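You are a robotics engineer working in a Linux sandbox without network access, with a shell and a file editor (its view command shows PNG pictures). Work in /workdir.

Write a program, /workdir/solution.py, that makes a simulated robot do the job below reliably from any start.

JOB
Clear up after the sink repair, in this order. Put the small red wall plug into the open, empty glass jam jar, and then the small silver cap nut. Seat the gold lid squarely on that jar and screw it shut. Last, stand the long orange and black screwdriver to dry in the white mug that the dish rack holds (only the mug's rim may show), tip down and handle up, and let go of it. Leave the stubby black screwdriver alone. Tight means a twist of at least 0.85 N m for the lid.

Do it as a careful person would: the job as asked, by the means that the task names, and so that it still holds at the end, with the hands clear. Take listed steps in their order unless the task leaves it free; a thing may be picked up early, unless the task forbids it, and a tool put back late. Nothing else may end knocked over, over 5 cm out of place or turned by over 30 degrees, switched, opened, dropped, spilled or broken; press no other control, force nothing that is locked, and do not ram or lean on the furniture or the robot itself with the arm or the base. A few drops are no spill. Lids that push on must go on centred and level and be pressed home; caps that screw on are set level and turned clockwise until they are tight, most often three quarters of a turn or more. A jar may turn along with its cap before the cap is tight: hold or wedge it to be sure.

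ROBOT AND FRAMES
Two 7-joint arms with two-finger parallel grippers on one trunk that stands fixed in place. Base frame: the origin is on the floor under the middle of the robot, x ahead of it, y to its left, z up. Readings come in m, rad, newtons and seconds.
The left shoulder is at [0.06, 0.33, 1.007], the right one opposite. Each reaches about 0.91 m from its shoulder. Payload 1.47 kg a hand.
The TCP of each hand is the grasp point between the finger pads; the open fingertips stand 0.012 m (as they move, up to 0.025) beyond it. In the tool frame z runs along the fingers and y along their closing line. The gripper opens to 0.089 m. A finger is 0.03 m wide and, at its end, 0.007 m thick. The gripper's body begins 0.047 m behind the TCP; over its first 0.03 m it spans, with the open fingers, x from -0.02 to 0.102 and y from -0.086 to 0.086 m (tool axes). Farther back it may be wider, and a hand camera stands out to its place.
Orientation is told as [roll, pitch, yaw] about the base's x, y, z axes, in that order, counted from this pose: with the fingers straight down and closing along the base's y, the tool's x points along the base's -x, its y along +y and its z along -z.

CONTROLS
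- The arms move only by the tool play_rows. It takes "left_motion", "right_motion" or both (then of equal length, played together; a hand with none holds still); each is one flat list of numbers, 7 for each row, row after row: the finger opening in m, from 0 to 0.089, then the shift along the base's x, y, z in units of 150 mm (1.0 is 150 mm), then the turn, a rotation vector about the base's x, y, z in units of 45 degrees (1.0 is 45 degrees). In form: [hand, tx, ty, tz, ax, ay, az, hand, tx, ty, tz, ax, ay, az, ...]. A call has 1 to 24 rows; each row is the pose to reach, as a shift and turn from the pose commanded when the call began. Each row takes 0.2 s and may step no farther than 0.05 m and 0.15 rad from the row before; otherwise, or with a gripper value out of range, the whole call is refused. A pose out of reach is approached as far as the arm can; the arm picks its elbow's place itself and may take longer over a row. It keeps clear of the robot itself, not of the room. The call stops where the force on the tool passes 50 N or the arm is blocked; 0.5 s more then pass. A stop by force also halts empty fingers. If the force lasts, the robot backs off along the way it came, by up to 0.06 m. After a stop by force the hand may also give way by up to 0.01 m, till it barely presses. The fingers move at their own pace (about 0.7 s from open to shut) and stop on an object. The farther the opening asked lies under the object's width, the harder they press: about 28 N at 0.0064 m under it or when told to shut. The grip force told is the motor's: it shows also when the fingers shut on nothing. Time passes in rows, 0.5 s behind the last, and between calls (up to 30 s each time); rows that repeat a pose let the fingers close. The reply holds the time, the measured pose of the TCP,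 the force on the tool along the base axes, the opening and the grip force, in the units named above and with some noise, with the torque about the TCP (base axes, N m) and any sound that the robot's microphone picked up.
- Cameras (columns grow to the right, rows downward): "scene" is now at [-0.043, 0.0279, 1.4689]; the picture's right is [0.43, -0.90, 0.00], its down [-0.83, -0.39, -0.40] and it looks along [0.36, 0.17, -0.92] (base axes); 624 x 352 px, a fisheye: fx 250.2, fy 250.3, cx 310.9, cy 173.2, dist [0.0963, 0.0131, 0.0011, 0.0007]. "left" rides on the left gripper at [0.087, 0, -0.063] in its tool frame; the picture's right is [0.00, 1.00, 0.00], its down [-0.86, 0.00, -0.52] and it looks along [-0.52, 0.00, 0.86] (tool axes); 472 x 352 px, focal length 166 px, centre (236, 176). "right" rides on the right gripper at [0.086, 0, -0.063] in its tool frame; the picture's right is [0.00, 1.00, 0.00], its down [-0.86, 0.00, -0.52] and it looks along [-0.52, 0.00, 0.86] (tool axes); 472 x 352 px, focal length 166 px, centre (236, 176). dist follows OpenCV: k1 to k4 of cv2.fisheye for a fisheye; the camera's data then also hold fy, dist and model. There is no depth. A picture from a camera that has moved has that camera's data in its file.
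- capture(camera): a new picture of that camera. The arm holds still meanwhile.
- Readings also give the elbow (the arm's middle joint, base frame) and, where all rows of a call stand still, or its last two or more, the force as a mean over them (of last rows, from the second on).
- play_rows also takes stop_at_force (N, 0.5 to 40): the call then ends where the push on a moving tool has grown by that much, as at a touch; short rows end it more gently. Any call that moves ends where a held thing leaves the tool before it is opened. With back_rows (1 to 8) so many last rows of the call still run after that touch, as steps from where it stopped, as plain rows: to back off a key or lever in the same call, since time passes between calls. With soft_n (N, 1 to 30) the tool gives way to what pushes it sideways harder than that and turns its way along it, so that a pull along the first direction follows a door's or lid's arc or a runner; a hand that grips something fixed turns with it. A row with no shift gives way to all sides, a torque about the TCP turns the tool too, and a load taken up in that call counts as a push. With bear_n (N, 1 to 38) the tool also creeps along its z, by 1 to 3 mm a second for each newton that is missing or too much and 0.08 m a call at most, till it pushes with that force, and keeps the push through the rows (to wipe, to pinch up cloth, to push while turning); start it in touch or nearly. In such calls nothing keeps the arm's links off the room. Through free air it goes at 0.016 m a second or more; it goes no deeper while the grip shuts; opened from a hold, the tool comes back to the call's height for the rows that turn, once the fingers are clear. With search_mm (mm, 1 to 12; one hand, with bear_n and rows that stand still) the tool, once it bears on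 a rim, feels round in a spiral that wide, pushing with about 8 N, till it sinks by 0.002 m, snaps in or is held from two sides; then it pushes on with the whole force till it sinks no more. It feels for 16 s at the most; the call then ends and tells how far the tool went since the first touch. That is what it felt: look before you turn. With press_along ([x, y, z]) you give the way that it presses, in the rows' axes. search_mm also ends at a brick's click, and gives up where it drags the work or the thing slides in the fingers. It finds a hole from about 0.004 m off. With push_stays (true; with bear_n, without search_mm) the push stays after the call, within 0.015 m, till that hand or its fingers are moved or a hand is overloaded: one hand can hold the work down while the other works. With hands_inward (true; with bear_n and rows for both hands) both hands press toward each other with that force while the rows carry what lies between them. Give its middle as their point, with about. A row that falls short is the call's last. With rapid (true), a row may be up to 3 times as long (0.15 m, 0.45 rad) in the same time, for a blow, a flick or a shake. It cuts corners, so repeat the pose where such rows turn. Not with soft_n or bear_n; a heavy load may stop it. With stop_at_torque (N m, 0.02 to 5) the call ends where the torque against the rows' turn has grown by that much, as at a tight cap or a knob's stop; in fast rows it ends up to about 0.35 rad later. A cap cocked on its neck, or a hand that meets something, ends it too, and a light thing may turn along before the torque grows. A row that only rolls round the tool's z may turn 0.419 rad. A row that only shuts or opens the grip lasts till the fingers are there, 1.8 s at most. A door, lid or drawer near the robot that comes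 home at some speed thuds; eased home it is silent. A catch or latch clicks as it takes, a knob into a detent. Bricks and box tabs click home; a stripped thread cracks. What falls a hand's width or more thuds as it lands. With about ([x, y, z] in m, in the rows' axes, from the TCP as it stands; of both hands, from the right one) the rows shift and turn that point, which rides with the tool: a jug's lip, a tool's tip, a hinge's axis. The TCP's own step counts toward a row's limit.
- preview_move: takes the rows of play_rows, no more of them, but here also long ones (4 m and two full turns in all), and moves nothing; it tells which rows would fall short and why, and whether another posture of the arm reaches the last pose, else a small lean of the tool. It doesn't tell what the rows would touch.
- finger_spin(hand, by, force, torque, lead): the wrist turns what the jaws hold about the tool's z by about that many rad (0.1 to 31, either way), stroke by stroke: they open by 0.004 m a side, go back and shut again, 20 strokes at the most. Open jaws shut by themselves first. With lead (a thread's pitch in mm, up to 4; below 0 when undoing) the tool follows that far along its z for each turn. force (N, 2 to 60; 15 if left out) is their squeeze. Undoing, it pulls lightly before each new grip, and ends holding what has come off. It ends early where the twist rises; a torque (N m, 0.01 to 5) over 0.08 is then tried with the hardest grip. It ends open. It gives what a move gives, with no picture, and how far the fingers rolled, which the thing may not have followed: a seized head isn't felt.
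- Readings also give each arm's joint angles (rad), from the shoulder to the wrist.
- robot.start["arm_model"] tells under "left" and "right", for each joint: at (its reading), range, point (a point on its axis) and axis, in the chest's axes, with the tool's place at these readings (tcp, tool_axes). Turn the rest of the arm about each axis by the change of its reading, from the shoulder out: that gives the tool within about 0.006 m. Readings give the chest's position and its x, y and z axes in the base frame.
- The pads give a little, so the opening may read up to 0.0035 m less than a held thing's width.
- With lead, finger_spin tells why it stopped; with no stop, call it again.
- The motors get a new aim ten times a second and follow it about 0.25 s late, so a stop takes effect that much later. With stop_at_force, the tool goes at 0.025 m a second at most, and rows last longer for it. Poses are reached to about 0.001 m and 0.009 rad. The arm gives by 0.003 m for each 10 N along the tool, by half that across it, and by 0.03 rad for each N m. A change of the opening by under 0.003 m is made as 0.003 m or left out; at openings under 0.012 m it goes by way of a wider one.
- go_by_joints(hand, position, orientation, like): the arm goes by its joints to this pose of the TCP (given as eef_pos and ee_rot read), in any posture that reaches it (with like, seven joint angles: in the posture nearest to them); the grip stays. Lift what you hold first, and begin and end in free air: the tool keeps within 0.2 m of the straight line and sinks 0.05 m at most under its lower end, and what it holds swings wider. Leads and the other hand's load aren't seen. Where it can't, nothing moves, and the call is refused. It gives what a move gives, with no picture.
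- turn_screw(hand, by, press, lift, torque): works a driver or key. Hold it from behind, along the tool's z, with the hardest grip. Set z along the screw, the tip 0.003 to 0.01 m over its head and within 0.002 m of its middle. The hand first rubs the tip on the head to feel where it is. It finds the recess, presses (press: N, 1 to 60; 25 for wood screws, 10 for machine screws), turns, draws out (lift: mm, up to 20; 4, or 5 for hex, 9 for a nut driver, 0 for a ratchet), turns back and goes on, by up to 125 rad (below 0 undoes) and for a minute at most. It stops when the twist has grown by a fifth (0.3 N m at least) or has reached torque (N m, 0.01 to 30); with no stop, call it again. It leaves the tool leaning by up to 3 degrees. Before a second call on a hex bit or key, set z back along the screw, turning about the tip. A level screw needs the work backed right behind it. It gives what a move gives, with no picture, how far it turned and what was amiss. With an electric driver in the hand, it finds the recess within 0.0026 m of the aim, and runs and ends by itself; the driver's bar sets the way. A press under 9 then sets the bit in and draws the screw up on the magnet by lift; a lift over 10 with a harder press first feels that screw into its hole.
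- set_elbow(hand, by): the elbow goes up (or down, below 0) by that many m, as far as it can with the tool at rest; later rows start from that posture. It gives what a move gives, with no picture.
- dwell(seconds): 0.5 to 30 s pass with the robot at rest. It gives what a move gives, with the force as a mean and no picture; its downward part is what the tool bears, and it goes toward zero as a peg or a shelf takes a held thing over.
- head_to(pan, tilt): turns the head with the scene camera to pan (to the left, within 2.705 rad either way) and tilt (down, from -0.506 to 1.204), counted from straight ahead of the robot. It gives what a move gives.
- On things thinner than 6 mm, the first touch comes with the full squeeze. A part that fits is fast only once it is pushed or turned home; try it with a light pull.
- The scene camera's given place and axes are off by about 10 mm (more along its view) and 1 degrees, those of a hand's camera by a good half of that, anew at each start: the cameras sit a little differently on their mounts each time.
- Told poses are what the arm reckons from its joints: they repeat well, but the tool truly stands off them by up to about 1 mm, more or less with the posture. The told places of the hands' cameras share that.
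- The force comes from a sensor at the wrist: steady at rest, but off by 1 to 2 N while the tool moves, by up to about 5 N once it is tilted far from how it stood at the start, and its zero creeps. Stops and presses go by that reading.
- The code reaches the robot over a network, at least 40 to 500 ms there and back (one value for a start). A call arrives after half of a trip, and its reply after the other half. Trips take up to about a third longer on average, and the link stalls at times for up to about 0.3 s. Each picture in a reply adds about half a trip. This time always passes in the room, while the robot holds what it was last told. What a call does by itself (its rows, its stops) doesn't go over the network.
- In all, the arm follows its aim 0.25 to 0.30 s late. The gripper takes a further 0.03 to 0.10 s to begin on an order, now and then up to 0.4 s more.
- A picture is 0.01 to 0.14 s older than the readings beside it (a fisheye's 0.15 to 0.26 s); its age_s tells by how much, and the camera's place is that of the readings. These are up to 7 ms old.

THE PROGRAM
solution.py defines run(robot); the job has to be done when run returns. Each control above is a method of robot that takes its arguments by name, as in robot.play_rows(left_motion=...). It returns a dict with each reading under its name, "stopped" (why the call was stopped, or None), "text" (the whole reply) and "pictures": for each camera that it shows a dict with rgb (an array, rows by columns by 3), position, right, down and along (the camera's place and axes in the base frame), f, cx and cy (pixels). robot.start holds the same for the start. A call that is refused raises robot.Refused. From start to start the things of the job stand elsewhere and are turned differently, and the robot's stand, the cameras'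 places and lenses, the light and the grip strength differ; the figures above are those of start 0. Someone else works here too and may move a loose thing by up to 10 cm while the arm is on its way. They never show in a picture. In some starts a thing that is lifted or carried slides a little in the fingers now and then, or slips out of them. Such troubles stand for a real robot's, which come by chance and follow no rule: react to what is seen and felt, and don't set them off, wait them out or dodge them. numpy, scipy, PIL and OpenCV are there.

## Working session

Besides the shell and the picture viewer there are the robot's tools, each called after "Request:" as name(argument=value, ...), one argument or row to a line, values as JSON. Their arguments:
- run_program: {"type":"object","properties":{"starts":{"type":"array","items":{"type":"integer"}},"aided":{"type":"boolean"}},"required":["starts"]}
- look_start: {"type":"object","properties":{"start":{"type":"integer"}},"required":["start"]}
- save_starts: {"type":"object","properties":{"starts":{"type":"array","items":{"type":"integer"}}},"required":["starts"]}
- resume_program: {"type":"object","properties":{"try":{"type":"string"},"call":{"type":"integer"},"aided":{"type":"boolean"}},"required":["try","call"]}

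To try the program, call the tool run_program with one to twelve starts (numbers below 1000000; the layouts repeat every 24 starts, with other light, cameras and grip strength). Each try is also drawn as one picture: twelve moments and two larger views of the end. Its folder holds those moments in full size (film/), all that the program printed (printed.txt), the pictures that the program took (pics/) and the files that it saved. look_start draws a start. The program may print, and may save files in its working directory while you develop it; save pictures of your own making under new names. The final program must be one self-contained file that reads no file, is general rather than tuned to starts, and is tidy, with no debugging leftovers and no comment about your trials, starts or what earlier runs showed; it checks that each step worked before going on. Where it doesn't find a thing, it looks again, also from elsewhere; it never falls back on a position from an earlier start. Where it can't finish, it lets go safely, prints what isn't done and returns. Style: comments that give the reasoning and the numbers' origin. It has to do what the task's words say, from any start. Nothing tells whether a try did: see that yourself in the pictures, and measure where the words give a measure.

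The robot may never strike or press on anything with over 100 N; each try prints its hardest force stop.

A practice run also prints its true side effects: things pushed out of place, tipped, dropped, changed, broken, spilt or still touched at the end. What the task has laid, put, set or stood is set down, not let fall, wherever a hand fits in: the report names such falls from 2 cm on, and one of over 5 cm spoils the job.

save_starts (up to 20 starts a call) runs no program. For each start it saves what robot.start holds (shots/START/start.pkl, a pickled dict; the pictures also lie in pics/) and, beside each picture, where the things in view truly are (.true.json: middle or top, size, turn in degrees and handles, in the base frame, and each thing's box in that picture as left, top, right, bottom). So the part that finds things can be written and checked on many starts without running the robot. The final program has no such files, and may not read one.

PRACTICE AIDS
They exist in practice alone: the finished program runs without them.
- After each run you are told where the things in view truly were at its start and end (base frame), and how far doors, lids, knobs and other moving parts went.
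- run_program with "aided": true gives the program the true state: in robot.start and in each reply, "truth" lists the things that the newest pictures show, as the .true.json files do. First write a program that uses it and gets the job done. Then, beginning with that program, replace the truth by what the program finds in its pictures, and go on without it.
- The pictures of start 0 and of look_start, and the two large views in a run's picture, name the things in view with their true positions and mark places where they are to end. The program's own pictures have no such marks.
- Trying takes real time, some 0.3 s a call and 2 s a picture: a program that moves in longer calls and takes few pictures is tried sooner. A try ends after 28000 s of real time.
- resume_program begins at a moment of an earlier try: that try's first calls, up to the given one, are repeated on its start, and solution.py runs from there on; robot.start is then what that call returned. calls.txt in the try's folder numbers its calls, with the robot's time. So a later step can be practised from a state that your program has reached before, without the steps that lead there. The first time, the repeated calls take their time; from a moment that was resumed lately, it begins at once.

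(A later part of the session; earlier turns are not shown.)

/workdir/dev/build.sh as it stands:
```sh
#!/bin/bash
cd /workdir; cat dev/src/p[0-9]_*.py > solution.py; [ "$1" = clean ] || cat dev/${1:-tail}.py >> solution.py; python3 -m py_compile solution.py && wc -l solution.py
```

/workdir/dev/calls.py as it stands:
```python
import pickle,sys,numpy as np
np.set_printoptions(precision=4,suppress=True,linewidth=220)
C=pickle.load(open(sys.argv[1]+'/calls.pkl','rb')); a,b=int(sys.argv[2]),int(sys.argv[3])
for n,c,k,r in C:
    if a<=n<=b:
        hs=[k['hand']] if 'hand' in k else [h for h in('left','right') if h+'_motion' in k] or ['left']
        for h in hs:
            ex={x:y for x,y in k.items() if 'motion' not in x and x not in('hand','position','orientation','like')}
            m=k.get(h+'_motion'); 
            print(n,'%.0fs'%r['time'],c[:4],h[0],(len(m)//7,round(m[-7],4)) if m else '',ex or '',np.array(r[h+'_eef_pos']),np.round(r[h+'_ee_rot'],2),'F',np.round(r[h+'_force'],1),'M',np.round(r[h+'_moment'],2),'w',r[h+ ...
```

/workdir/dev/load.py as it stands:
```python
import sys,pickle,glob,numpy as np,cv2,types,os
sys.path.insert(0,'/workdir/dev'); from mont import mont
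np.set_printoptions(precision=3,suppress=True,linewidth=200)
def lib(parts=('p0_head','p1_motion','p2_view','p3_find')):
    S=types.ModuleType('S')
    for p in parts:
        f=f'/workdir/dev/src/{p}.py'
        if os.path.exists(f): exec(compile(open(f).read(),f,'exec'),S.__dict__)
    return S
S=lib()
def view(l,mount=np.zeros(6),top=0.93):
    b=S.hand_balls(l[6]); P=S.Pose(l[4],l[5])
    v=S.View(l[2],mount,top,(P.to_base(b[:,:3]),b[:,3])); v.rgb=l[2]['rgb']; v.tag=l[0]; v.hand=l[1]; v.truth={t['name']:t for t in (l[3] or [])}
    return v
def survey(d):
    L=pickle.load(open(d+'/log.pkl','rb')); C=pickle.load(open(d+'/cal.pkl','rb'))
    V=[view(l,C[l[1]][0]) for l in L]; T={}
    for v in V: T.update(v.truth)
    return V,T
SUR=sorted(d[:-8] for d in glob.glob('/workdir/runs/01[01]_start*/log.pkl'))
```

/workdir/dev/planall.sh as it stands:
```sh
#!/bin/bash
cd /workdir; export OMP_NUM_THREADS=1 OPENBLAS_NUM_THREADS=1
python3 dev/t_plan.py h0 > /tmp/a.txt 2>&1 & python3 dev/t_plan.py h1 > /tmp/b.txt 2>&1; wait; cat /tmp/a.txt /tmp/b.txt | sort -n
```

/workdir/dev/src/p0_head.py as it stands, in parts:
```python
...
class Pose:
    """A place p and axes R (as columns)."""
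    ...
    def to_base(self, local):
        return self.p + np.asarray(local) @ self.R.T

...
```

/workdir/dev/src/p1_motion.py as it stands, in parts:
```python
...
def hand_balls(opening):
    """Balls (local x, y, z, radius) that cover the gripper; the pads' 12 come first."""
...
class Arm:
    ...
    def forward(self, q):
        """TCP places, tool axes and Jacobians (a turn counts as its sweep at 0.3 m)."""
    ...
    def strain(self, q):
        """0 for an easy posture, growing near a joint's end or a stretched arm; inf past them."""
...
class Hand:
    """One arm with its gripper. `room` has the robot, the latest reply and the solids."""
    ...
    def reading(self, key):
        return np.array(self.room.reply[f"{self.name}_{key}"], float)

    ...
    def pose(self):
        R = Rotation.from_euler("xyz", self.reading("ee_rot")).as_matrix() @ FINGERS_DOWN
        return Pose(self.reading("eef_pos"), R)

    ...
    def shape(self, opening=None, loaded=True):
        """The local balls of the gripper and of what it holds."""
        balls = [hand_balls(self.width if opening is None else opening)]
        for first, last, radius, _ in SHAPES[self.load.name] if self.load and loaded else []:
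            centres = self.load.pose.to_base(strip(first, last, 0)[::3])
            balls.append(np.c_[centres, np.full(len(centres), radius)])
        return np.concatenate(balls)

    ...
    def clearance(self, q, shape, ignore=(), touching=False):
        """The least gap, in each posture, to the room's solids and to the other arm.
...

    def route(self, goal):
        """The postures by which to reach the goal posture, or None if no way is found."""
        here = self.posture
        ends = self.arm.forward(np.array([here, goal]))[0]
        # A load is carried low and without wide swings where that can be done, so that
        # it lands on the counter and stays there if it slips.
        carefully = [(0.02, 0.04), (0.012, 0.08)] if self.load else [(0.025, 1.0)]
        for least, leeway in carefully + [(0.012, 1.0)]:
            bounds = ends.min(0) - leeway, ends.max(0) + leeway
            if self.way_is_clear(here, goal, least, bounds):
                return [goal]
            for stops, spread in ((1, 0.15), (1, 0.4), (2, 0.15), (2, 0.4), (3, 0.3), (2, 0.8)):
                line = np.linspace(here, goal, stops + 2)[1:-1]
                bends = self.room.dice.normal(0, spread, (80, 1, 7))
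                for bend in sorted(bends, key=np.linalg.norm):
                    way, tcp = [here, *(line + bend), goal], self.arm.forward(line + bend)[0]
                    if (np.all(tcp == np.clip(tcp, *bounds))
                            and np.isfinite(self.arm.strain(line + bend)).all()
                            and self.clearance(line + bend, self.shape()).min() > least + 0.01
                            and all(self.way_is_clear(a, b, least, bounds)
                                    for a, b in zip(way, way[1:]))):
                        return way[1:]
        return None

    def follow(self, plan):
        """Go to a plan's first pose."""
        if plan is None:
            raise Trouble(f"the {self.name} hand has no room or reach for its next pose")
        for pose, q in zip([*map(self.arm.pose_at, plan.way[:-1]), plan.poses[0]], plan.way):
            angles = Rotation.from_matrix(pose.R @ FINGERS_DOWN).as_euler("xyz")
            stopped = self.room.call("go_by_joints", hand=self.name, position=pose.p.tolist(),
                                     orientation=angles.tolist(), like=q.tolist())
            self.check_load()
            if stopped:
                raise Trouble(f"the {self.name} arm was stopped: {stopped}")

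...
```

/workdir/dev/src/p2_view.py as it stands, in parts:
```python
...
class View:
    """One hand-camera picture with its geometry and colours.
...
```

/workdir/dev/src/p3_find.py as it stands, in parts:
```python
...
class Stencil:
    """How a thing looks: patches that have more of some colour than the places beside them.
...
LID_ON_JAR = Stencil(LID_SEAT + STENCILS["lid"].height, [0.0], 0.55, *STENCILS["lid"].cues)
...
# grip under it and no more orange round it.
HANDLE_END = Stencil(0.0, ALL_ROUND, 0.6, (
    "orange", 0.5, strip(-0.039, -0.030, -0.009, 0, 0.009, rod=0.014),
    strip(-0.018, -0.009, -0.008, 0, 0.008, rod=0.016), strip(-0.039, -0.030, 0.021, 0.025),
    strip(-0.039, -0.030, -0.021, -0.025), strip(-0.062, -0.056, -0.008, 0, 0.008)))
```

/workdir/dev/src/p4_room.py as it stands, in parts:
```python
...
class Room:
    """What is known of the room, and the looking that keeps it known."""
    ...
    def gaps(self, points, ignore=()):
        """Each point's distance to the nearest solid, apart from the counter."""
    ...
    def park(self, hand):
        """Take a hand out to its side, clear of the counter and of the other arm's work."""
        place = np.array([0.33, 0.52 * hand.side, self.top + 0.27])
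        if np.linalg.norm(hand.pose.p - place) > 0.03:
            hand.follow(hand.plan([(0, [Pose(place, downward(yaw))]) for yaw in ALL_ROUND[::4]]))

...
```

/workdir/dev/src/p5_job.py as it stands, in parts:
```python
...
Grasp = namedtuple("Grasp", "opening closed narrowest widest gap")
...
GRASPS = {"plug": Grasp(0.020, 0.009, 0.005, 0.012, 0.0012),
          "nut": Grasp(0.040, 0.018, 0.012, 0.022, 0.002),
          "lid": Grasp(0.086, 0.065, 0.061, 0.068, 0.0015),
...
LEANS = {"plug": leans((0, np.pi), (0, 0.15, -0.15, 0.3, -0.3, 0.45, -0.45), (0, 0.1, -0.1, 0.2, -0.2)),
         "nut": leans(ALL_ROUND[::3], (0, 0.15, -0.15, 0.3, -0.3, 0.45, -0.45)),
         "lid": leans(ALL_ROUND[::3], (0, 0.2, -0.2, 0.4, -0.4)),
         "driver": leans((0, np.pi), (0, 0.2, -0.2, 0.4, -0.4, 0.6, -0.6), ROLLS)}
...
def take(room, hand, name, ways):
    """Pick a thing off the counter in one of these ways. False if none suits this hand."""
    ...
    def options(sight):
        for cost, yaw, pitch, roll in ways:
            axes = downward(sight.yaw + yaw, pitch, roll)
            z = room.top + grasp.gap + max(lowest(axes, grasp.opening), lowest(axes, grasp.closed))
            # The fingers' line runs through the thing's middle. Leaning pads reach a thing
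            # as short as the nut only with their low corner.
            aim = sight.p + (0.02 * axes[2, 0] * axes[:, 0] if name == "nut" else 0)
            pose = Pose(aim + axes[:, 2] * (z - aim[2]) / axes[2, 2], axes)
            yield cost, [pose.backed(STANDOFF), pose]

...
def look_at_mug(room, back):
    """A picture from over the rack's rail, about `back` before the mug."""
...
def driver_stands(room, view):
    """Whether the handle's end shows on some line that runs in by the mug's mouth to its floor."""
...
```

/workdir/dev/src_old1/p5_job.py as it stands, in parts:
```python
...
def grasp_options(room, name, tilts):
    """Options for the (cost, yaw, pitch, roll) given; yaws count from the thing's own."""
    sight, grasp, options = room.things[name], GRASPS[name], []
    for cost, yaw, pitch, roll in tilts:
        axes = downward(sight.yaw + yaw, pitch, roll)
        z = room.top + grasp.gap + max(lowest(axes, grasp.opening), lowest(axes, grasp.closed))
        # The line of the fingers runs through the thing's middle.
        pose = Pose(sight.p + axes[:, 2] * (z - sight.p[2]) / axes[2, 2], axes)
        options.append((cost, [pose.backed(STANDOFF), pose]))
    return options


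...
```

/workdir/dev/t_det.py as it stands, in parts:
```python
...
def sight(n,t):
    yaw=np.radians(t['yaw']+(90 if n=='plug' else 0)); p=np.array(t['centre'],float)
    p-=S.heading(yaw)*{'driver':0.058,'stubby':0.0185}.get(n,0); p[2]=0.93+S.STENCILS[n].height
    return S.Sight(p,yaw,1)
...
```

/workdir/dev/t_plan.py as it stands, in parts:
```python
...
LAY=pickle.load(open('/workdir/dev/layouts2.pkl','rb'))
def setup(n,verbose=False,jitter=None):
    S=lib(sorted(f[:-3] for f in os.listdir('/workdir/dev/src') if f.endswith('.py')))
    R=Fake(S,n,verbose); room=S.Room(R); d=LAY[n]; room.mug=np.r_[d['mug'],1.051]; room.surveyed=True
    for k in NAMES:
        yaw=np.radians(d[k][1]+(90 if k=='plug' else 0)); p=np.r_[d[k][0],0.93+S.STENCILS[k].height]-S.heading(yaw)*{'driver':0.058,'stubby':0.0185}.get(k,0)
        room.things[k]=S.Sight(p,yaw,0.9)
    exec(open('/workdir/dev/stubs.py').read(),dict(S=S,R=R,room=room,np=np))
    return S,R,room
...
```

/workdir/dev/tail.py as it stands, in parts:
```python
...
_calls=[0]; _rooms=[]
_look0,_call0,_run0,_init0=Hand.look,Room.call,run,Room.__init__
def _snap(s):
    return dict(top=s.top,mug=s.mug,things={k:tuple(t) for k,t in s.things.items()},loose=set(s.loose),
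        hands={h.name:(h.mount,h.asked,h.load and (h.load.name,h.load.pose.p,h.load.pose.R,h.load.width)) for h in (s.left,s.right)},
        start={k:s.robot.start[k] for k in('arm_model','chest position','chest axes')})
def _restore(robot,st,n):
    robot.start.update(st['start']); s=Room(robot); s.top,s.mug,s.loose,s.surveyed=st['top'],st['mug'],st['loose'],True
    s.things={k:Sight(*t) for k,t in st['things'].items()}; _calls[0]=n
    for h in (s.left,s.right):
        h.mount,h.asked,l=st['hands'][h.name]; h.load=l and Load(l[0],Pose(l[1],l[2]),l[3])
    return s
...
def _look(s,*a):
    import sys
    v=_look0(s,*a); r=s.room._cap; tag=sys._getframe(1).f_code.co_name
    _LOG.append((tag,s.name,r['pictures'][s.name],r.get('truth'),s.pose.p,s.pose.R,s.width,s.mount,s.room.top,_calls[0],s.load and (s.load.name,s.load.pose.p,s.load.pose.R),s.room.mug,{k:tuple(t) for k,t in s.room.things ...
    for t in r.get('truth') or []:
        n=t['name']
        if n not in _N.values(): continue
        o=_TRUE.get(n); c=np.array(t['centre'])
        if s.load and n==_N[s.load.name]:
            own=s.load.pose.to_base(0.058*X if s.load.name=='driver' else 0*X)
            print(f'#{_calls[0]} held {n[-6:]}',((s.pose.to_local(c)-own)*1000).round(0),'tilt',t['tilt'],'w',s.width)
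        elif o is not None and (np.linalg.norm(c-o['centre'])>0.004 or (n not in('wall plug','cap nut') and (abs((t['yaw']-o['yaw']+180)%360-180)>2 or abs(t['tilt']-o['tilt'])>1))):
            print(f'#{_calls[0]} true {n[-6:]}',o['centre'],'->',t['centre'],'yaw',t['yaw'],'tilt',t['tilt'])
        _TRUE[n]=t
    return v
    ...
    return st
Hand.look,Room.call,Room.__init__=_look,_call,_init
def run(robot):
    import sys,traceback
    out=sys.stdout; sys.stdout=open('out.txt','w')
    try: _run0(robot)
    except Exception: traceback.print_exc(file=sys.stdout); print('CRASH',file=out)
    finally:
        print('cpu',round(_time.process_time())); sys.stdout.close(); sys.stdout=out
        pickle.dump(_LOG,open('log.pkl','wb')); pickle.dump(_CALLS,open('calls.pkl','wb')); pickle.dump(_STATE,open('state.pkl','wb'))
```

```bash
            [room.mug[0] - back - more, room.mug[1] + 0.03, room.top + 0.33 + 0.3 * (back + more)]),
            level(yaw, dip))])
        for more in (0, 0.04, 0.08) for yaw in (-0.7, -0.4, -0.1) for dip in (0.4, 0.6)]))
    return hand.look()


def driver_stands(room, view):
    """Whether the handle's end shows on some line that runs in by the mug's mouth to its floor."""
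    def disc(z, radius, cell):
        points = grid(-radius, radius + 1e-6, -radius, radius + 1e-6, z, cell).reshape(-1, 3)
        return room.mug + points[np.hypot(*points.T[:2]) <= radius]

    mouth, floor = disc(0, 0.034, 0.002), disc(MUG_FLOOR - MUG_HEIGHT, 0.028, 0.014)
    down = unit(floor[:, None] - mouth).reshape(-1, 3)
    grips = np.repeat(floor, len(mouth), 0) - DRIVER_TIP * down
    return HANDLE_END.scores(view, grips, down[..., None]).max() > HANDLE_END.least


def take_driver(room, hand):
    """Take the driver with the camera at the handle's end, which puts it on top when upright."""
    ways = leans([0], (0.17, 0.05, 0.3), ROLLS, best_pitch=0.17)
    if take(room, hand, "driver", ways):
        return
    # Where it lies the wrong way round or too far off, it is first laid down afresh.
    for helper in room.hands:
        if take(room, helper, "driver", LEANS["driver"]):
            lay_down(room, helper)
            if take(room, hand, "driver", ways):
                return
    raise Trouble("there is no room to take the driver by its handle")


def upright(hand, tip, down, yaw):
    """The pose that has the held driver's tip there and pointing `down`, fingers toward yaw."""
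    def frame(along, ahead):
        side = unit(np.cross(along, ahead))
        return np.c_[along, side, np.cross(along, side)]

    R = frame(down, heading(yaw)) @ frame(hand.load.pose.R[:, 0], UP).T
    return Pose(tip - R @ hand.load.pose.to_base(DRIVER_TIP * X), R)


def driver_options(room, hand):
    """Ways to turn the driver upright low over the open counter and carry it into the mug."""
    # 190 mm over the counter the tip clears the rail and the caddy by 30 mm.
    over = np.array([*room.mug[:2], room.top + 0.19])
    for dx, dy in itertools.product((-0.17, -0.21, -0.25), (-0.13, -0.05, -0.21, 0.02)):
        high = over + [dx, dy, 0]
        if room.gaps(high - np.outer([0.16, 0.1, 0], UP)).min() < 0.05:
            continue
        for yaw in np.arange(-1.1, 0.3, 0.15):
            final = upright(hand, room.mug + DRIVER_FOOT + [0.005, 0, 0.008], DRIVER_DOWN, yaw)
            yield 3 * apart((dx, dy), (-0.21, -0.13)), [
                upright(hand, high - 0.15 * UP, -UP, yaw), upright(hand, high, -UP, yaw),
                upright(hand, over, -UP, yaw),
                upright(hand, over - 0.10 * UP, unit(DRIVER_DOWN - UP), yaw),
                final, final.backed(0.08).moved(0.01 * UP)]


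def stand_driver(room):
    hand = room.left
    if room.right.load:
        lay_down(room, room.right)
    if not hand.load:
        if "driver" not in room.dropped or apart(room.dropped["driver"], room.mug) < 0.08:
            view = look_at_mug(room, 0.04)
            sight = STENCILS["mug"].near(view, room.top, room.mug, 0.03)
            room.mug = sight.p if sight else room.mug
        if "driver" in room.dropped and apart(room.dropped["driver"], room.mug) < 0.08:
            if any(driver_stands(room, look_at_mug(room, back)) for back in (0.14, 0.2)):
                return
        take_driver(room, hand)
    plan = hand.plan(driver_options(room, hand), 0.055, 0.005, touching=True)
    hand.follow(plan)
    _, high, over, inside, final, _ = plan.poses
    hand.move(high, step=0.04)
    hand.way_out = [high]
    hand.move(over, step=0.04)
    hand.way_out = [over, high]
    hand.move(inside, step=0.01, stop_at_force=3)
    hand.way_out = [inside, over, high]
    if hand.line(final, 0.005, stop_at_force=3):
        # A driver that has slid down in the fingers meets the floor early.
        if np.linalg.norm(hand.pose.p - final.p) > 0.025:
            raise Trouble("the driver met something on its way into the mug")
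        hand.move(hand.pose.moved(0.006 * UP))
    if hand.feel(hand.pose.moved(-0.005 * X), beyond=0.02, force=2) is None:
        raise Trouble("the driver's handle did not come to the rail")
    hand.move(hand.pose.moved(0.001 * X))
    if hand.feel(Pose([*hand.pose.p[:2], final.p[2] - 0.008], final.R), before=0.04) is None:
        raise Trouble("the driver's tip did not reach the mug's floor")
    let_go(hand, 0.02)
    room.lose("driver", room.mug)
    hand.way_out = [hand.pose.backed(0.08).moved(0.01 * UP)]
    hand.withdraw()
    room.call("dwell", seconds=2)   # it may still be settling
    if not driver_stands(room, hand.look()):
        raise Trouble("the driver does not show upright in the mug")


# ---------------------------------------------------------------- the whole job

STEPS = [("find the things", Room.survey),
         ("put the wall plug into the jar", partial(put_in_jar, name="plug")),
         ("put the cap nut into the jar", partial(put_in_jar, name="nut")),
         ("seat the lid", seat_lid),
         ("screw the lid tight", screw_lid),
         ("stand the screwdriver in the mug", stand_driver)]


def clear_hands(room, empty):
    """Bring both hands into free air and, with `empty`, lay down what they hold."""
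    for hand, _ in itertools.product(room.hands, range(3)):
        try:
            hand.withdraw()
            if empty and hand.load:
                lay_down(room, hand)
        except Trouble as trouble:
            print(f"While clearing the {hand.name} hand: {trouble}.")


def persevere(room, what, step):
    """Try a step until it has worked, starting each time from what is then seen."""
    for failures in range(8):
        room.shake = 0.3 * max(failures - 1, 0)
        try:
            step(room)
            return True
        except Trouble as trouble:
            print(f"Trying to {what}: {trouble}.")
            # The first new try keeps the grip; the one after it takes the thing afresh.
            clear_hands(room, empty=failures % 2 == 1)
    return False


def run(robot):
    room = Room(robot)
    left_to_do = list(STEPS)
    # The steps have an order, so none is begun while the one before it is undone.
    while left_to_do and persevere(room, *left_to_do[0]):
        left_to_do.pop(0)
    clear_hands(room, empty=True)
    persevere(room, "take the hands away", lambda room: [room.park(hand) for hand in room.hands])
    print("Not done: " + "; ".join(what for what, _ in left_to_do) + "." if left_to_do
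          else "All steps are done.")
EOF
sed -i 's/^from collections import namedtuple/from collections import namedtuple\nfrom functools import partial/' src/p0_head.py
cat > stubs.py <<'EOF'
S.Hand.look=lambda s,*a:None
S.Room.notice=lambda s,v,w=None:True
S.Stencil.near=lambda s,v,top,place,within:S.Sight(np.r_[place[:2],top+s.height],0,1)
S.jar_round_fingers=lambda *a:True
S.driver_stands=lambda *a:True
def feel(s,goal,*a,**k): s.line(goal); return 0.0
S.Hand.feel=feel
pr=R.play_rows
def play(**kw):
    r=pr(**kw)
    for h in(room.left,room.right):
        if h.name+'_motion' in kw:
            p=np.array(r[h.name+'_eef_pos']); w=r[h.name+'_grip_width']
            if h.load: w=max(w,h.load.width)
            for k,t in room.things.items():
                if S.apart(p,t.p)<0.02 and p[2]<(0.975 if k!='jar' else 1.0): w=max(w,S.GRASPS[k].closed if k in S.GRASPS else 0.074)
            if h.load is None and h.asked==0 and abs(p[2]-1.04)<0.004 and S.apart(p,room.things['jar'].p)<0.01:
                w=0.064; r[h.name+'_moment']=[0,0,r[h.name+'_moment'][2]+0.15]
            elif h.asked>0: r[h.name+'_moment']=[0,0,0]
            r[h.name+'_grip_width']=w
    return r
R.play_rows=play; R.dwell=lambda **k:R.cur
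EOF
python3 - <<'EOF'
s=open('/workdir/dev/t_plan.py').read()
s=s.replace("if plan: worst[0]=max(worst[0],plan.cost)","if plan: worst[0]=max(worst[0],plan.cost); worst[1]=max(worst[1],len(plan.way)*bool(h.load))").replace("worst=[0]","worst=[0,0]").replace("worst[0]=0\n","worst[:]=0,0\n").replace("f'{what} {worst[0]:.1f}'","f'{what} {worst[0]:.1f}'+'+'*(worst[1]-1)")
s=s.replace("h.load=None;","h.load=None; h.way_out=[];")
open('/workdir/dev/t_plan.py','w').write(s)
EOF
./build.sh clean; time python3 t_plan.py 0,5
```

```text
1581 solution.py
0 [0.74 0.2 ] plug 0.6 | nut 0.4 | seat 0.2 | screw 1.6 | driver 1.7 calls 99 cpu 6
5 [0.78 0.15] plug 0.9 | nut 1.9 | seat 0.4 | screw 1.4 | driver 1.6 calls 98 cpu 6
real	0m12.089s
user	0m12.093s
sys	0m0.120s
```

```bash
cd /workdir; time dev/planall.sh; cat > dev/t_stand.py <<'EOF'
import sys; sys.path.insert(0,'/workdir/dev')
from load import *
S=lib(('p0_head','p1_motion','p2_view','p3_find','p4_room','p5_job'))
import time
class R: pass
sc=S.HANDLE_END.scores; last=[0]
def scores(*a): r=sc(*a); last[0]=r.max(); return r
S.HANDLE_END.scores=scores
for d in sorted(glob.glob('/workdir/runs/'+sys.argv[1])):
    if not os.path.exists(d+'/log.pkl'): continue
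    out=[]
    for l in pickle.load(open(d+'/log.pkl','rb')):
        if l[0] not in('stand_driver','look_at_mug') or l[10]: continue
        t=[t for t in l[3] or [] if t['name']=='cross screwdriver']; r=R(); r.mug=l[11]
        P=S.Pose(l[4],l[5]); b=S.hand_balls(l[6]); v=S.View(l[2],l[7],l[8],(P.to_base(b[:,:3]),b[:,3])); S.driver_stands(r,v)
        out.append(f"#{l[9]} {'IN' if t and t[0]['centre'][2]>1.03 else 'no'} {last[0]:.2f}")
    print(d[-11:],' | '.join(out))
EOF
python3 dev/t_stand.py '01[56]_*'
```

```text
0 [0.74 0.2 ] plug 0.6 | nut 0.4 | seat 0.2 | screw 1.6 | driver 1.7 calls 99 cpu 6
1 [0.78 0.15] plug 0.4 | nut FAIL(fetch:156 neither hand has room to take th) | seat 0.3 | screw 1.4 | driver 1.3+ calls 88 cpu 5
2 [0.84 0.1 ] plug 1.3 | nut 0.5 | seat 0.2+ | screw 1.4 | driver 1.5+ calls 100 cpu 6
3 [0.84 0.15] plug 0.5 | nut 1.3 | seat 0.4 | screw 1.4 | driver 1.8+ calls 99 cpu 6
4 [0.84 0.15] plug 0.5+ | nut 1.2 | seat 0.3++ | screw 1.6 | LAY | driver 1.9+ calls 118 cpu 8
5 [0.78 0.15] plug 0.9 | nut 1.9 | seat 0.4 | screw 1.4 | driver 1.6 calls 98 cpu 6
6 [0.74 0.1 ] plug 0.4 | nut 0.4 | seat 0.2 | screw 1.4 | driver 1.2+ calls 99 cpu 5
7 [0.84 0.1 ] plug 0.4 | nut 0.4 | seat 0.2+ | screw 1.6 | driver 2.5+ calls 101 cpu 5
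8 [0.84 0.1 ] plug 0.5 | nut 1.1 | seat 0.3 | screw 1.4 | driver 1.5+ calls 100 cpu 6
9 [0.78 0.15] plug 0.5 | nut 0.5 | seat 0.2+ | screw 1.4 | driver 1.3 calls 98 cpu 6
10 [0.78 0.15] plug 1.2 | nut 0.8 | seat 0.4 | screw 1.4 | driver 1.1 calls 98 cpu 6
11 [0.78 0.15] plug 2.1 | nut 0.4 | seat 0.2+ | screw 1.4 | driver 1.3 calls 101 cpu 6
12 [0.74 0.15] plug 1.4+ | nut 0.3 | seat 0.2 | screw 1.4 | driver 1.2 calls 98 cpu 6
13 [0.78 0.15] plug 0.4 | nut 0.4 | seat 0.2+ | screw 1.4 | LAY | driver 1.9++ calls 116 cpu 7
14 [0.78 0.15] plug 0.6 | nut 0.5 | seat 0.3 | screw 1.4 | driver 2.0+ calls 98 cpu 6
15 [0.84 0.1 ] plug FAIL(fetch:156 neither hand has room to take th) | nut 0.5 | seat 0.2 | screw 1.4 | driver 1.8 calls 87 cpu 6
16 [0.78 0.15] plug 0.8 | nut 0.4 | seat 0.2+ | screw 1.4 | driver 1.3 calls 98 cpu 5
17 [0.78 0.15] plug 0.5 | nut 0.8 | seat 0.2 | screw 1.4 | driver 1.3 calls 98 cpu 6
18 [0.74 0.1 ] plug 0.5 | nut 0.4 | seat 0.1 | screw 1.4 | driver 2.6+ calls 99 cpu 5
19 [0.74 0.15] plug 1.6+ | nut 0.7 | seat 0.6++ | screw 1.5 | driver 1.6 calls 100 cpu 6
20 [0.78 0.2 ] plug 0.5 | nut 0.4 | seat 0.2+ | screw 1.0 | driver FAIL(look_at_mug:420 the left hand has no room or rea) calls 82 cpu 4
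21 [0.78 0.15] plug 0.9 | nut 1.7 | seat 0.5 | screw 1.4 | driver 1.3 calls 101 cpu 6
22 [0.78 0.15] plug 1.3 | nut 0.4 | seat 0.2+++ | screw 1.5 | driver 1.3+ calls 103 cpu 5
23 [0.78 0.15] plug 0.4 | nut 0.4 | seat 0.2+ | screw 1.1 | driver 2.5+ calls 101 cpu 5
/015_start0 #182 no 0.43 | #210 IN 0.96 | #212 IN 0.96
015_start13 
/016_start1 #131 no 0.37 | #156 IN 0.96 | #158 IN 0.96
016_start13 #173 no 0.42 | #200 no 0.43 | #215 no 0.55 | #243 IN 0.96 | #245 IN 0.96
/016_start2 #210 no 0.41 | #223 no 0.61 | #240 no 0.54 | #262 no 0.47
/016_start3 #142 no 0.44 | #167 IN 0.96 | #169 IN 0.96
/016_start5 #117 no 0.71 | #141 IN 0.96 | #143 IN 0.96
/016_start7 #157 no 0.72 | #181 IN 0.96 | #183 IN 0.96
real	1m10.830s
user	2m17.619s
sys	0m0.677s
```

```bash
cd /workdir; sed -i 's/HANDLE_END = Stencil(0.0, ALL_ROUND, 0.6,/HANDLE_END = Stencil(0.0, ALL_ROUND, 0.85,/' dev/src/p3_find.py; cat > /tmp/r.py <<'EOF'
import sys; sys.path.insert(0,'/workdir/dev')
from t_plan import *
for n in (1,15,20): print(n,{k:(np.round(v[0],3),v[1]) if k!='mug' else v for k,v in LAY[n].items()})
S,R,room=setup(20); room.park(room.left); room.park(room.right); h=room.left
print(h.posture)
r0=S.Hand.route
def route(s,g): w=r0(s,g); print('route',g,w is not None); return w
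S.Hand.route=route
for back in (0.04,0.14,0.2):
    try: S.look_at_mug(room,back); print(back,h.pose.p,h.posture)
    except S.Trouble as e: print(back,e)
    room.park(h)
EOF
python3 /tmp/r.py; python3 dev/t_plan.py 20 -v | tail -8
```

```text
1 {'plug': (array([ 0.449, -0.007]), 109.0), 'nut': (array([ 0.651, -0.094]), -164.0), 'lid': (array([ 0.52, -0.04]), 0.0), 'jar': (array([ 0.45 , -0.238]), 3.0), 'driver': (array([0.535, 0.109]), -96.0), 'stubby': (array([ 0.49, -0.31]), 0.0), 'mug': [np.float64(0.785), np.float64(0.15000000000000002)]}
15 {'plug': (array([ 0.596, -0.115]), 148.0), 'jar': (array([ 0.512, -0.219]), 30.0), 'driver': (array([0.57, 0.14]), 0.0), 'lid': (array([ 0.57, -0.09]), 0), 'stubby': (array([ 0.54, -0.36]), 0), 'nut': (array([ 0.65, -0.16]), 0), 'mug': [np.float64(0.835), np.float64(0.1)]}
20 {'plug': (array([0.422, 0.134]), -76.0), 'nut': (array([ 0.556, -0.07 ]), -77.0), 'lid': (array([0.52, 0.01]), 0.0), 'jar': (array([ 0.449, -0.171]), -32.0), 'driver': (array([0.489, 0.203]), -166.0), 'stubby': (array([ 0.49, -0.26]), 0.0), 'mug': [np.float64(0.785), np.float64(0.2)]}
[-0.115 -0.427 -0.335  1.745 -0.14   1.8   -0.803]
route [ 0.202  0.253 -0.207  1.536  0.96   0.751 -1.203] True
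0.04 [0.747 0.228 1.165] [ 0.202  0.253 -0.207  1.536  0.96   0.751 -1.203]
route [-0.487 -0.395 -0.087  1.748 -0.034  1.787  1.171] True
route [ 0.489 -0.462 -0.279  2.22   0.156  0.418 -0.336] True
0.14 [0.568 0.229 1.219] [ 0.489 -0.462 -0.279  2.22   0.156  0.418 -0.336]
route [-0.548 -0.394 -0.045  1.748 -0.017  1.787  1.152] True
route [ 0.448 -0.386 -0.253  2.177  0.258  0.399 -0.423] True
0.2 [0.588 0.229 1.213] [ 0.448 -0.386 -0.253  2.177  0.258  0.399 -0.423]
route [-0.59  -0.393 -0.016  1.748 -0.006  1.787  1.139] True
go left [0.503 0.326 1.335] [ 0.86 -0.43 -0.3   1.72 -0.99  1.47  0.57]
go left [ 0.376 -0.156  1.05 ] [ 1.5   0.14 -0.16  2.19 -1.83  1.23  2.37]
go right [ 0.449 -0.171  1.119] [ 0.07 -0.19  0.28  1.8   0.05  1.53 -0.06]
go right [ 0.33 -0.52  1.2 ] [-0.62 -0.39  0.01  1.75  0.    1.79  1.83]
go left [0.431 0.199 1.36 ] [ 1.54 -0.56 -0.31  1.86 -1.4   1.81  2.28]
go left [0.33 0.52 1.2 ] [ 1.64 -1.27 -0.5   1.59 -0.98  2.56  2.34]
The lid was tightened with 1.05 N m.
20 [0.78 0.2 ] plug 0.5 | nut 0.4 | seat 0.2+ | screw 1.0 | driver FAIL(look_at_mug:420 the left hand has no room or rea) calls 82 cpu 4
```

```bash
cd /workdir/dev; python3 - <<'EOF'
P1='src/p1_motion.py'
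s=open(P1).read()
a=s.index('    def route(self, goal):'); b=s.index('    def follow(self, plan):')
s=s[:a]+'''    def join(self, here, goal, least, bounds):
        """Grow a tree of clear ways from each end, through random postures, till they meet."""
        clear = partial(self.way_is_clear, least=least, bounds=bounds)
        if clear(here, goal):
            return [goal]
        dice, spreads = self.room.dice, np.linspace(0.08, 0.7, 600)[:, None]
        q = here + dice.random((600, 1)) * (goal - here) + dice.normal(0, spreads, (600, 7))
        tcp = self.arm.forward(q)[0]
        q = q[np.all(tcp == np.clip(tcp, *bounds), 1) & np.isfinite(self.arm.strain(q))]
        trees = [[here]], [[goal]]
        for stop in q[self.clearance(q, self.shape()) > least + 0.01]:
            ways = []
            for tree in trees:
                nearest = sorted(tree[1:], key=lambda way: np.linalg.norm(way[-1] - stop))[:2]
                ways.append(next((way + [stop] for way in tree[:1] + nearest
                                  if clear(way[-1], stop)), None))
                tree += filter(None, ways[-1:])
            if all(ways):
                way = ways[0] + ways[1][-2::-1]
                for k in range(len(way) - 2, 0, -1):    # leave out the stops not needed
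                    if clear(way[k - 1], way[k + 1]):
                        del way[k]
                return way[1:]
        return None

    def route(self, goal):
        """The postures by which to reach the goal posture, or None if no way is found."""
        ends = self.arm.forward(np.array([self.posture, goal]))[0]
        # A load is carried low and without wide swings where that can be done, so that
        # it lands on the counter and stays there if it slips.
        carefully = [(0.02, 0.04), (0.012, 0.08)] if self.load else [(0.025, 1.0)]
        ways = (self.join(self.posture, goal, least, (ends.min(0) - leeway, ends.max(0) + leeway))
                for least, leeway in carefully + [(0.012, 1.0)])
        return next(filter(None, ways), None)

'''+s[b:]
open(P1,'w').write(s)
EOF
cat > /tmp/r.py <<'EOF'
import sys; sys.path.insert(0,'/workdir/dev')
from t_plan import *
S,R,room=setup(1); room.park(room.left); room.park(room.right); h=room.right
room.things.pop('plug')
pf=S.Hand.postures_for
def f(s,o,*a): r=pf(s,o,*a); print(s.name,len(o),len(r),[round(x[0],2) for x in o][:3]); return r
S.Hand.postures_for=f
print(S.take(room,h,'nut',S.LEANS['nut']))
print(room.gaps(room.things['nut'].p[None],['nut']))
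EOF
python3 /tmp/r.py; grep -h "true ap nut\|held ap nut" ../runs/016_start1/out.txt | head; python3 calls.py ../runs/016_start1 50 56 | cut -c1-150
```

```text
False
[0.022]
#59 held ap nut [-3. -1. -2.] tilt 16 w 0.0148
#62 held ap nut [-2. -1. -2.] tilt 16 w 0.0148
#66 true ap nut [0.453, -0.24, 0.995] -> [0.459, -0.235, 0.942] yaw 163.0 tilt 0
50 99s play r (1, 0.04)  [ 0.6211 -0.0958  1.0423] [ 0.  -0.3  0. ] F [-0.1 -0.3  0.1] M [0.03 0.   0.01] w 0.04 0.2 
52 100s play r (1, 0.04)  [ 0.6166 -0.0946  1.0424] [ 0.   -0.31  0.  ] F [ 0.2 -0.1 -0.1] M [0.   0.03 0.01] w 0.04 0.0 
53 104s play r (9, 0.04) {'stop_at_force': 3.0} [ 0.6393 -0.0948  0.9636] [-0.  -0.3  0. ] F [ 0.2 -0.4  0.4] M [0.05 0.05 0.02] w 0.04 0.1 
54 106s play r (10, 0.04) {'stop_at_force': 3.0} [ 0.6421 -0.0942  0.9566] [-0.  -0.3  0. ] F [ 0.2 -0.5  0.5] M [0.08 0.01 0.02] w 0.04 0.2 stopped i
55 107s play r (1, 0.04)  [ 0.6408 -0.0943  0.9596] [-0.  -0.3  0. ] F [-0.4 -0.5  0.1] M [ 0.06 -0.03  0.02] w 0.04 0.0 
56 108s play r (1, 0.0)  [ 0.641  -0.0942  0.9602] [-0.  -0.3  0. ] F [ 0.  -0.5  1.6] M [0.07 0.02 0.02] w 0.0148 28.0 
```

```bash
cd /workdir/dev; python3 - <<'EOF'
def sub(path, old, new):
    s=open(path).read(); assert s.count(old)==1,(path,old[:50],s.count(old)); open(path,'w').write(s.replace(old,new))
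P='src/p5_job.py'
sub(P,'''            # The fingers' line runs through the thing's middle. Leaning pads reach a thing
            # as short as the nut only with their low corner.
            aim = sight.p + (0.02 * axes[2, 0] * axes[:, 0] if name == "nut" else 0)
            pose = Pose(aim + axes[:, 2] * (z - aim[2]) / axes[2, 2], axes)
''','''            # The line of the fingers runs through the thing's middle.
            pose = Pose(sight.p + axes[:, 2] * (z - sight.p[2]) / axes[2, 2], axes)
''')
sub(P,'Grasp(0.040, 0.018, 0.012, 0.022, 0.002)','Grasp(0.036, 0.018, 0.012, 0.022, 0.0012)')
s=open('tail.py').read()
s=s.replace("loose=set(s.loose),","loose=set(s.loose),closed=s.stencils['jar'] is LID_ON_JAR,dropped=dict(s.dropped),")
s=s.replace("_calls[0]=n\n","_calls[0]=n; s.dropped=st.get('dropped',{})\n    if st.get('closed'): s.stencils['jar']=LID_ON_JAR\n")
s=s.replace("v=_look0(s,*a); r=s.room._cap; tag=sys._getframe(1).f_code.co_name","v=_look0(s,*a); r=s.room._cap; tag=sys._getframe(1).f_code.co_name\n    if tag=='look_down': tag=sys._getframe(2).f_code.co_name")
s=s.replace("Hand.look,Room.call,Room.__init__=_look,_call,_init","""Hand.look,Room.call,Room.__init__=_look,_call,_init
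_feel0,_near0,_print0=Hand.feel,Stencil.near,print
def _feel(s,*a,**k):
    import sys
    r=_feel0(s,*a,**k); _print0(f'  ~{sys._getframe(1).f_code.co_name}',None if r is None else round(r*1000,1),end=''); return r
Hand.feel=_feel
def print(*a,**k):
    _print0(*(a if str(a[0]).lstrip().startswith('#') else (f'\\n@{_calls[0]}',)+a),**k)
_twist0=twist_lid
def twist_lid(hand,*a):
    n=len(_CALLS); r=_twist0(hand,*a); z=0; o=[]
    for c in _CALLS[n:]:
        m=c[3][hand.name+'_moment'][2]
        if 'bear_n' in c[2]: o.append(f'{m-z:.2f}'.lstrip('0'))
        elif c[3][hand.name+'_finger_force']<5:
            z=m
            if o and o[-1]!='|': o.append('|')
    print('grip',hand.other.reading('finger_force'),*o); return r""")
open('tail.py','w').write(s)
EOF
./planall.sh | cut -c1-150; ./build.sh
```

```text
0 [0.74 0.2 ] plug 0.6 | nut 0.4 | seat 0.2 | screw 1.6 | driver 1.7 calls 99 cpu 6
1 [0.78 0.15] plug 0.4 | nut 1.9 | seat 0.2+ | screw 1.6 | driver 1.3+ calls 100 cpu 6
2 [0.84 0.1 ] plug 1.3 | nut 0.5 | seat 0.2+ | screw 1.4 | driver 1.5+ calls 100 cpu 6
3 [0.84 0.15] plug 0.5 | nut 1.1 | seat 0.4 | screw 1.4 | driver 1.8++ calls 100 cpu 6
4 [0.84 0.15] plug 0.5+ | nut 1.1 | seat 0.3+ | screw 1.6 | LAY | driver 1.9+ calls 117 cpu 8
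5 [0.78 0.15] plug 0.9 | nut 1.9 | seat 0.4 | screw 1.4 | driver 1.6 calls 98 cpu 6
6 [0.74 0.1 ] plug 0.4 | nut 0.4 | seat 0.2 | screw 1.4 | driver 1.2+ calls 101 cpu 5
7 [0.84 0.1 ] plug 0.4 | nut 0.4 | seat 0.2+ | screw 1.6 | driver 2.5+ calls 101 cpu 5
8 [0.84 0.1 ] plug 0.5 | nut 1.0 | seat 0.2 | screw 1.4 | driver 1.5+ calls 99 cpu 6
9 [0.78 0.15] plug 0.5 | nut 0.5 | seat 0.2+ | screw 1.4 | driver 1.3 calls 99 cpu 6
10 [0.78 0.15] plug 1.2 | nut 0.8 | seat 0.4 | screw 1.4 | driver 1.1 calls 98 cpu 6
11 [0.78 0.15] plug 2.1 | nut 0.4 | seat 0.2+ | screw 1.4 | driver 1.3 calls 102 cpu 6
12 [0.74 0.15] plug 1.4+ | nut 0.3 | seat 0.2 | screw 1.4 | driver 1.2 calls 98 cpu 5
13 [0.78 0.15] plug 0.4 | nut 0.4 | seat 0.2+ | screw 1.5 | LAY | driver 1.7+ calls 114 cpu 6
14 [0.78 0.15] plug 0.6 | nut 0.5 | seat 0.3 | screw 1.4 | driver 2.0++ calls 99 cpu 6
15 [0.84 0.1 ] plug FAIL(fetch:154 neither hand has room to take th) | nut 0.5 | seat 0.2 | screw 1.4 | driver 1.8 calls 88 cpu 5
16 [0.78 0.15] plug 0.8 | nut 0.4 | seat 0.2+ | screw 1.4 | driver 1.3 calls 98 cpu 6
17 [0.78 0.15] plug 0.5 | nut 0.9 | seat 0.2 | screw 1.4 | driver 1.3 calls 98 cpu 6
18 [0.74 0.1 ] plug 0.5 | nut 0.4 | seat 0.1 | screw 1.4 | driver 2.6+ calls 100 cpu 6
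19 [0.74 0.15] plug 1.6+ | nut 0.7 | seat 0.6+ | screw 1.5 | driver 1.6 calls 99 cpu 6
20 [0.78 0.2 ] plug 0.5 | nut 0.4 | seat 0.2+ | screw 1.0 | driver FAIL(look_at_mug:418 the left hand has no room or rea) calls 82 cpu 4
21 [0.78 0.15] plug 0.9 | nut 1.7 | seat 0.5 | screw 1.4 | driver 1.3 calls 101 cpu 7
22 [0.78 0.15] plug 1.3 | nut 0.4 | seat 0.2+ | screw 1.5 | driver 1.3+ calls 102 cpu 6
23 [0.78 0.15] plug 0.4 | nut 0.4 | seat 0.2+ | screw 1.1 | driver 2.5+ calls 102 cpu 6
1668 solution.py
```

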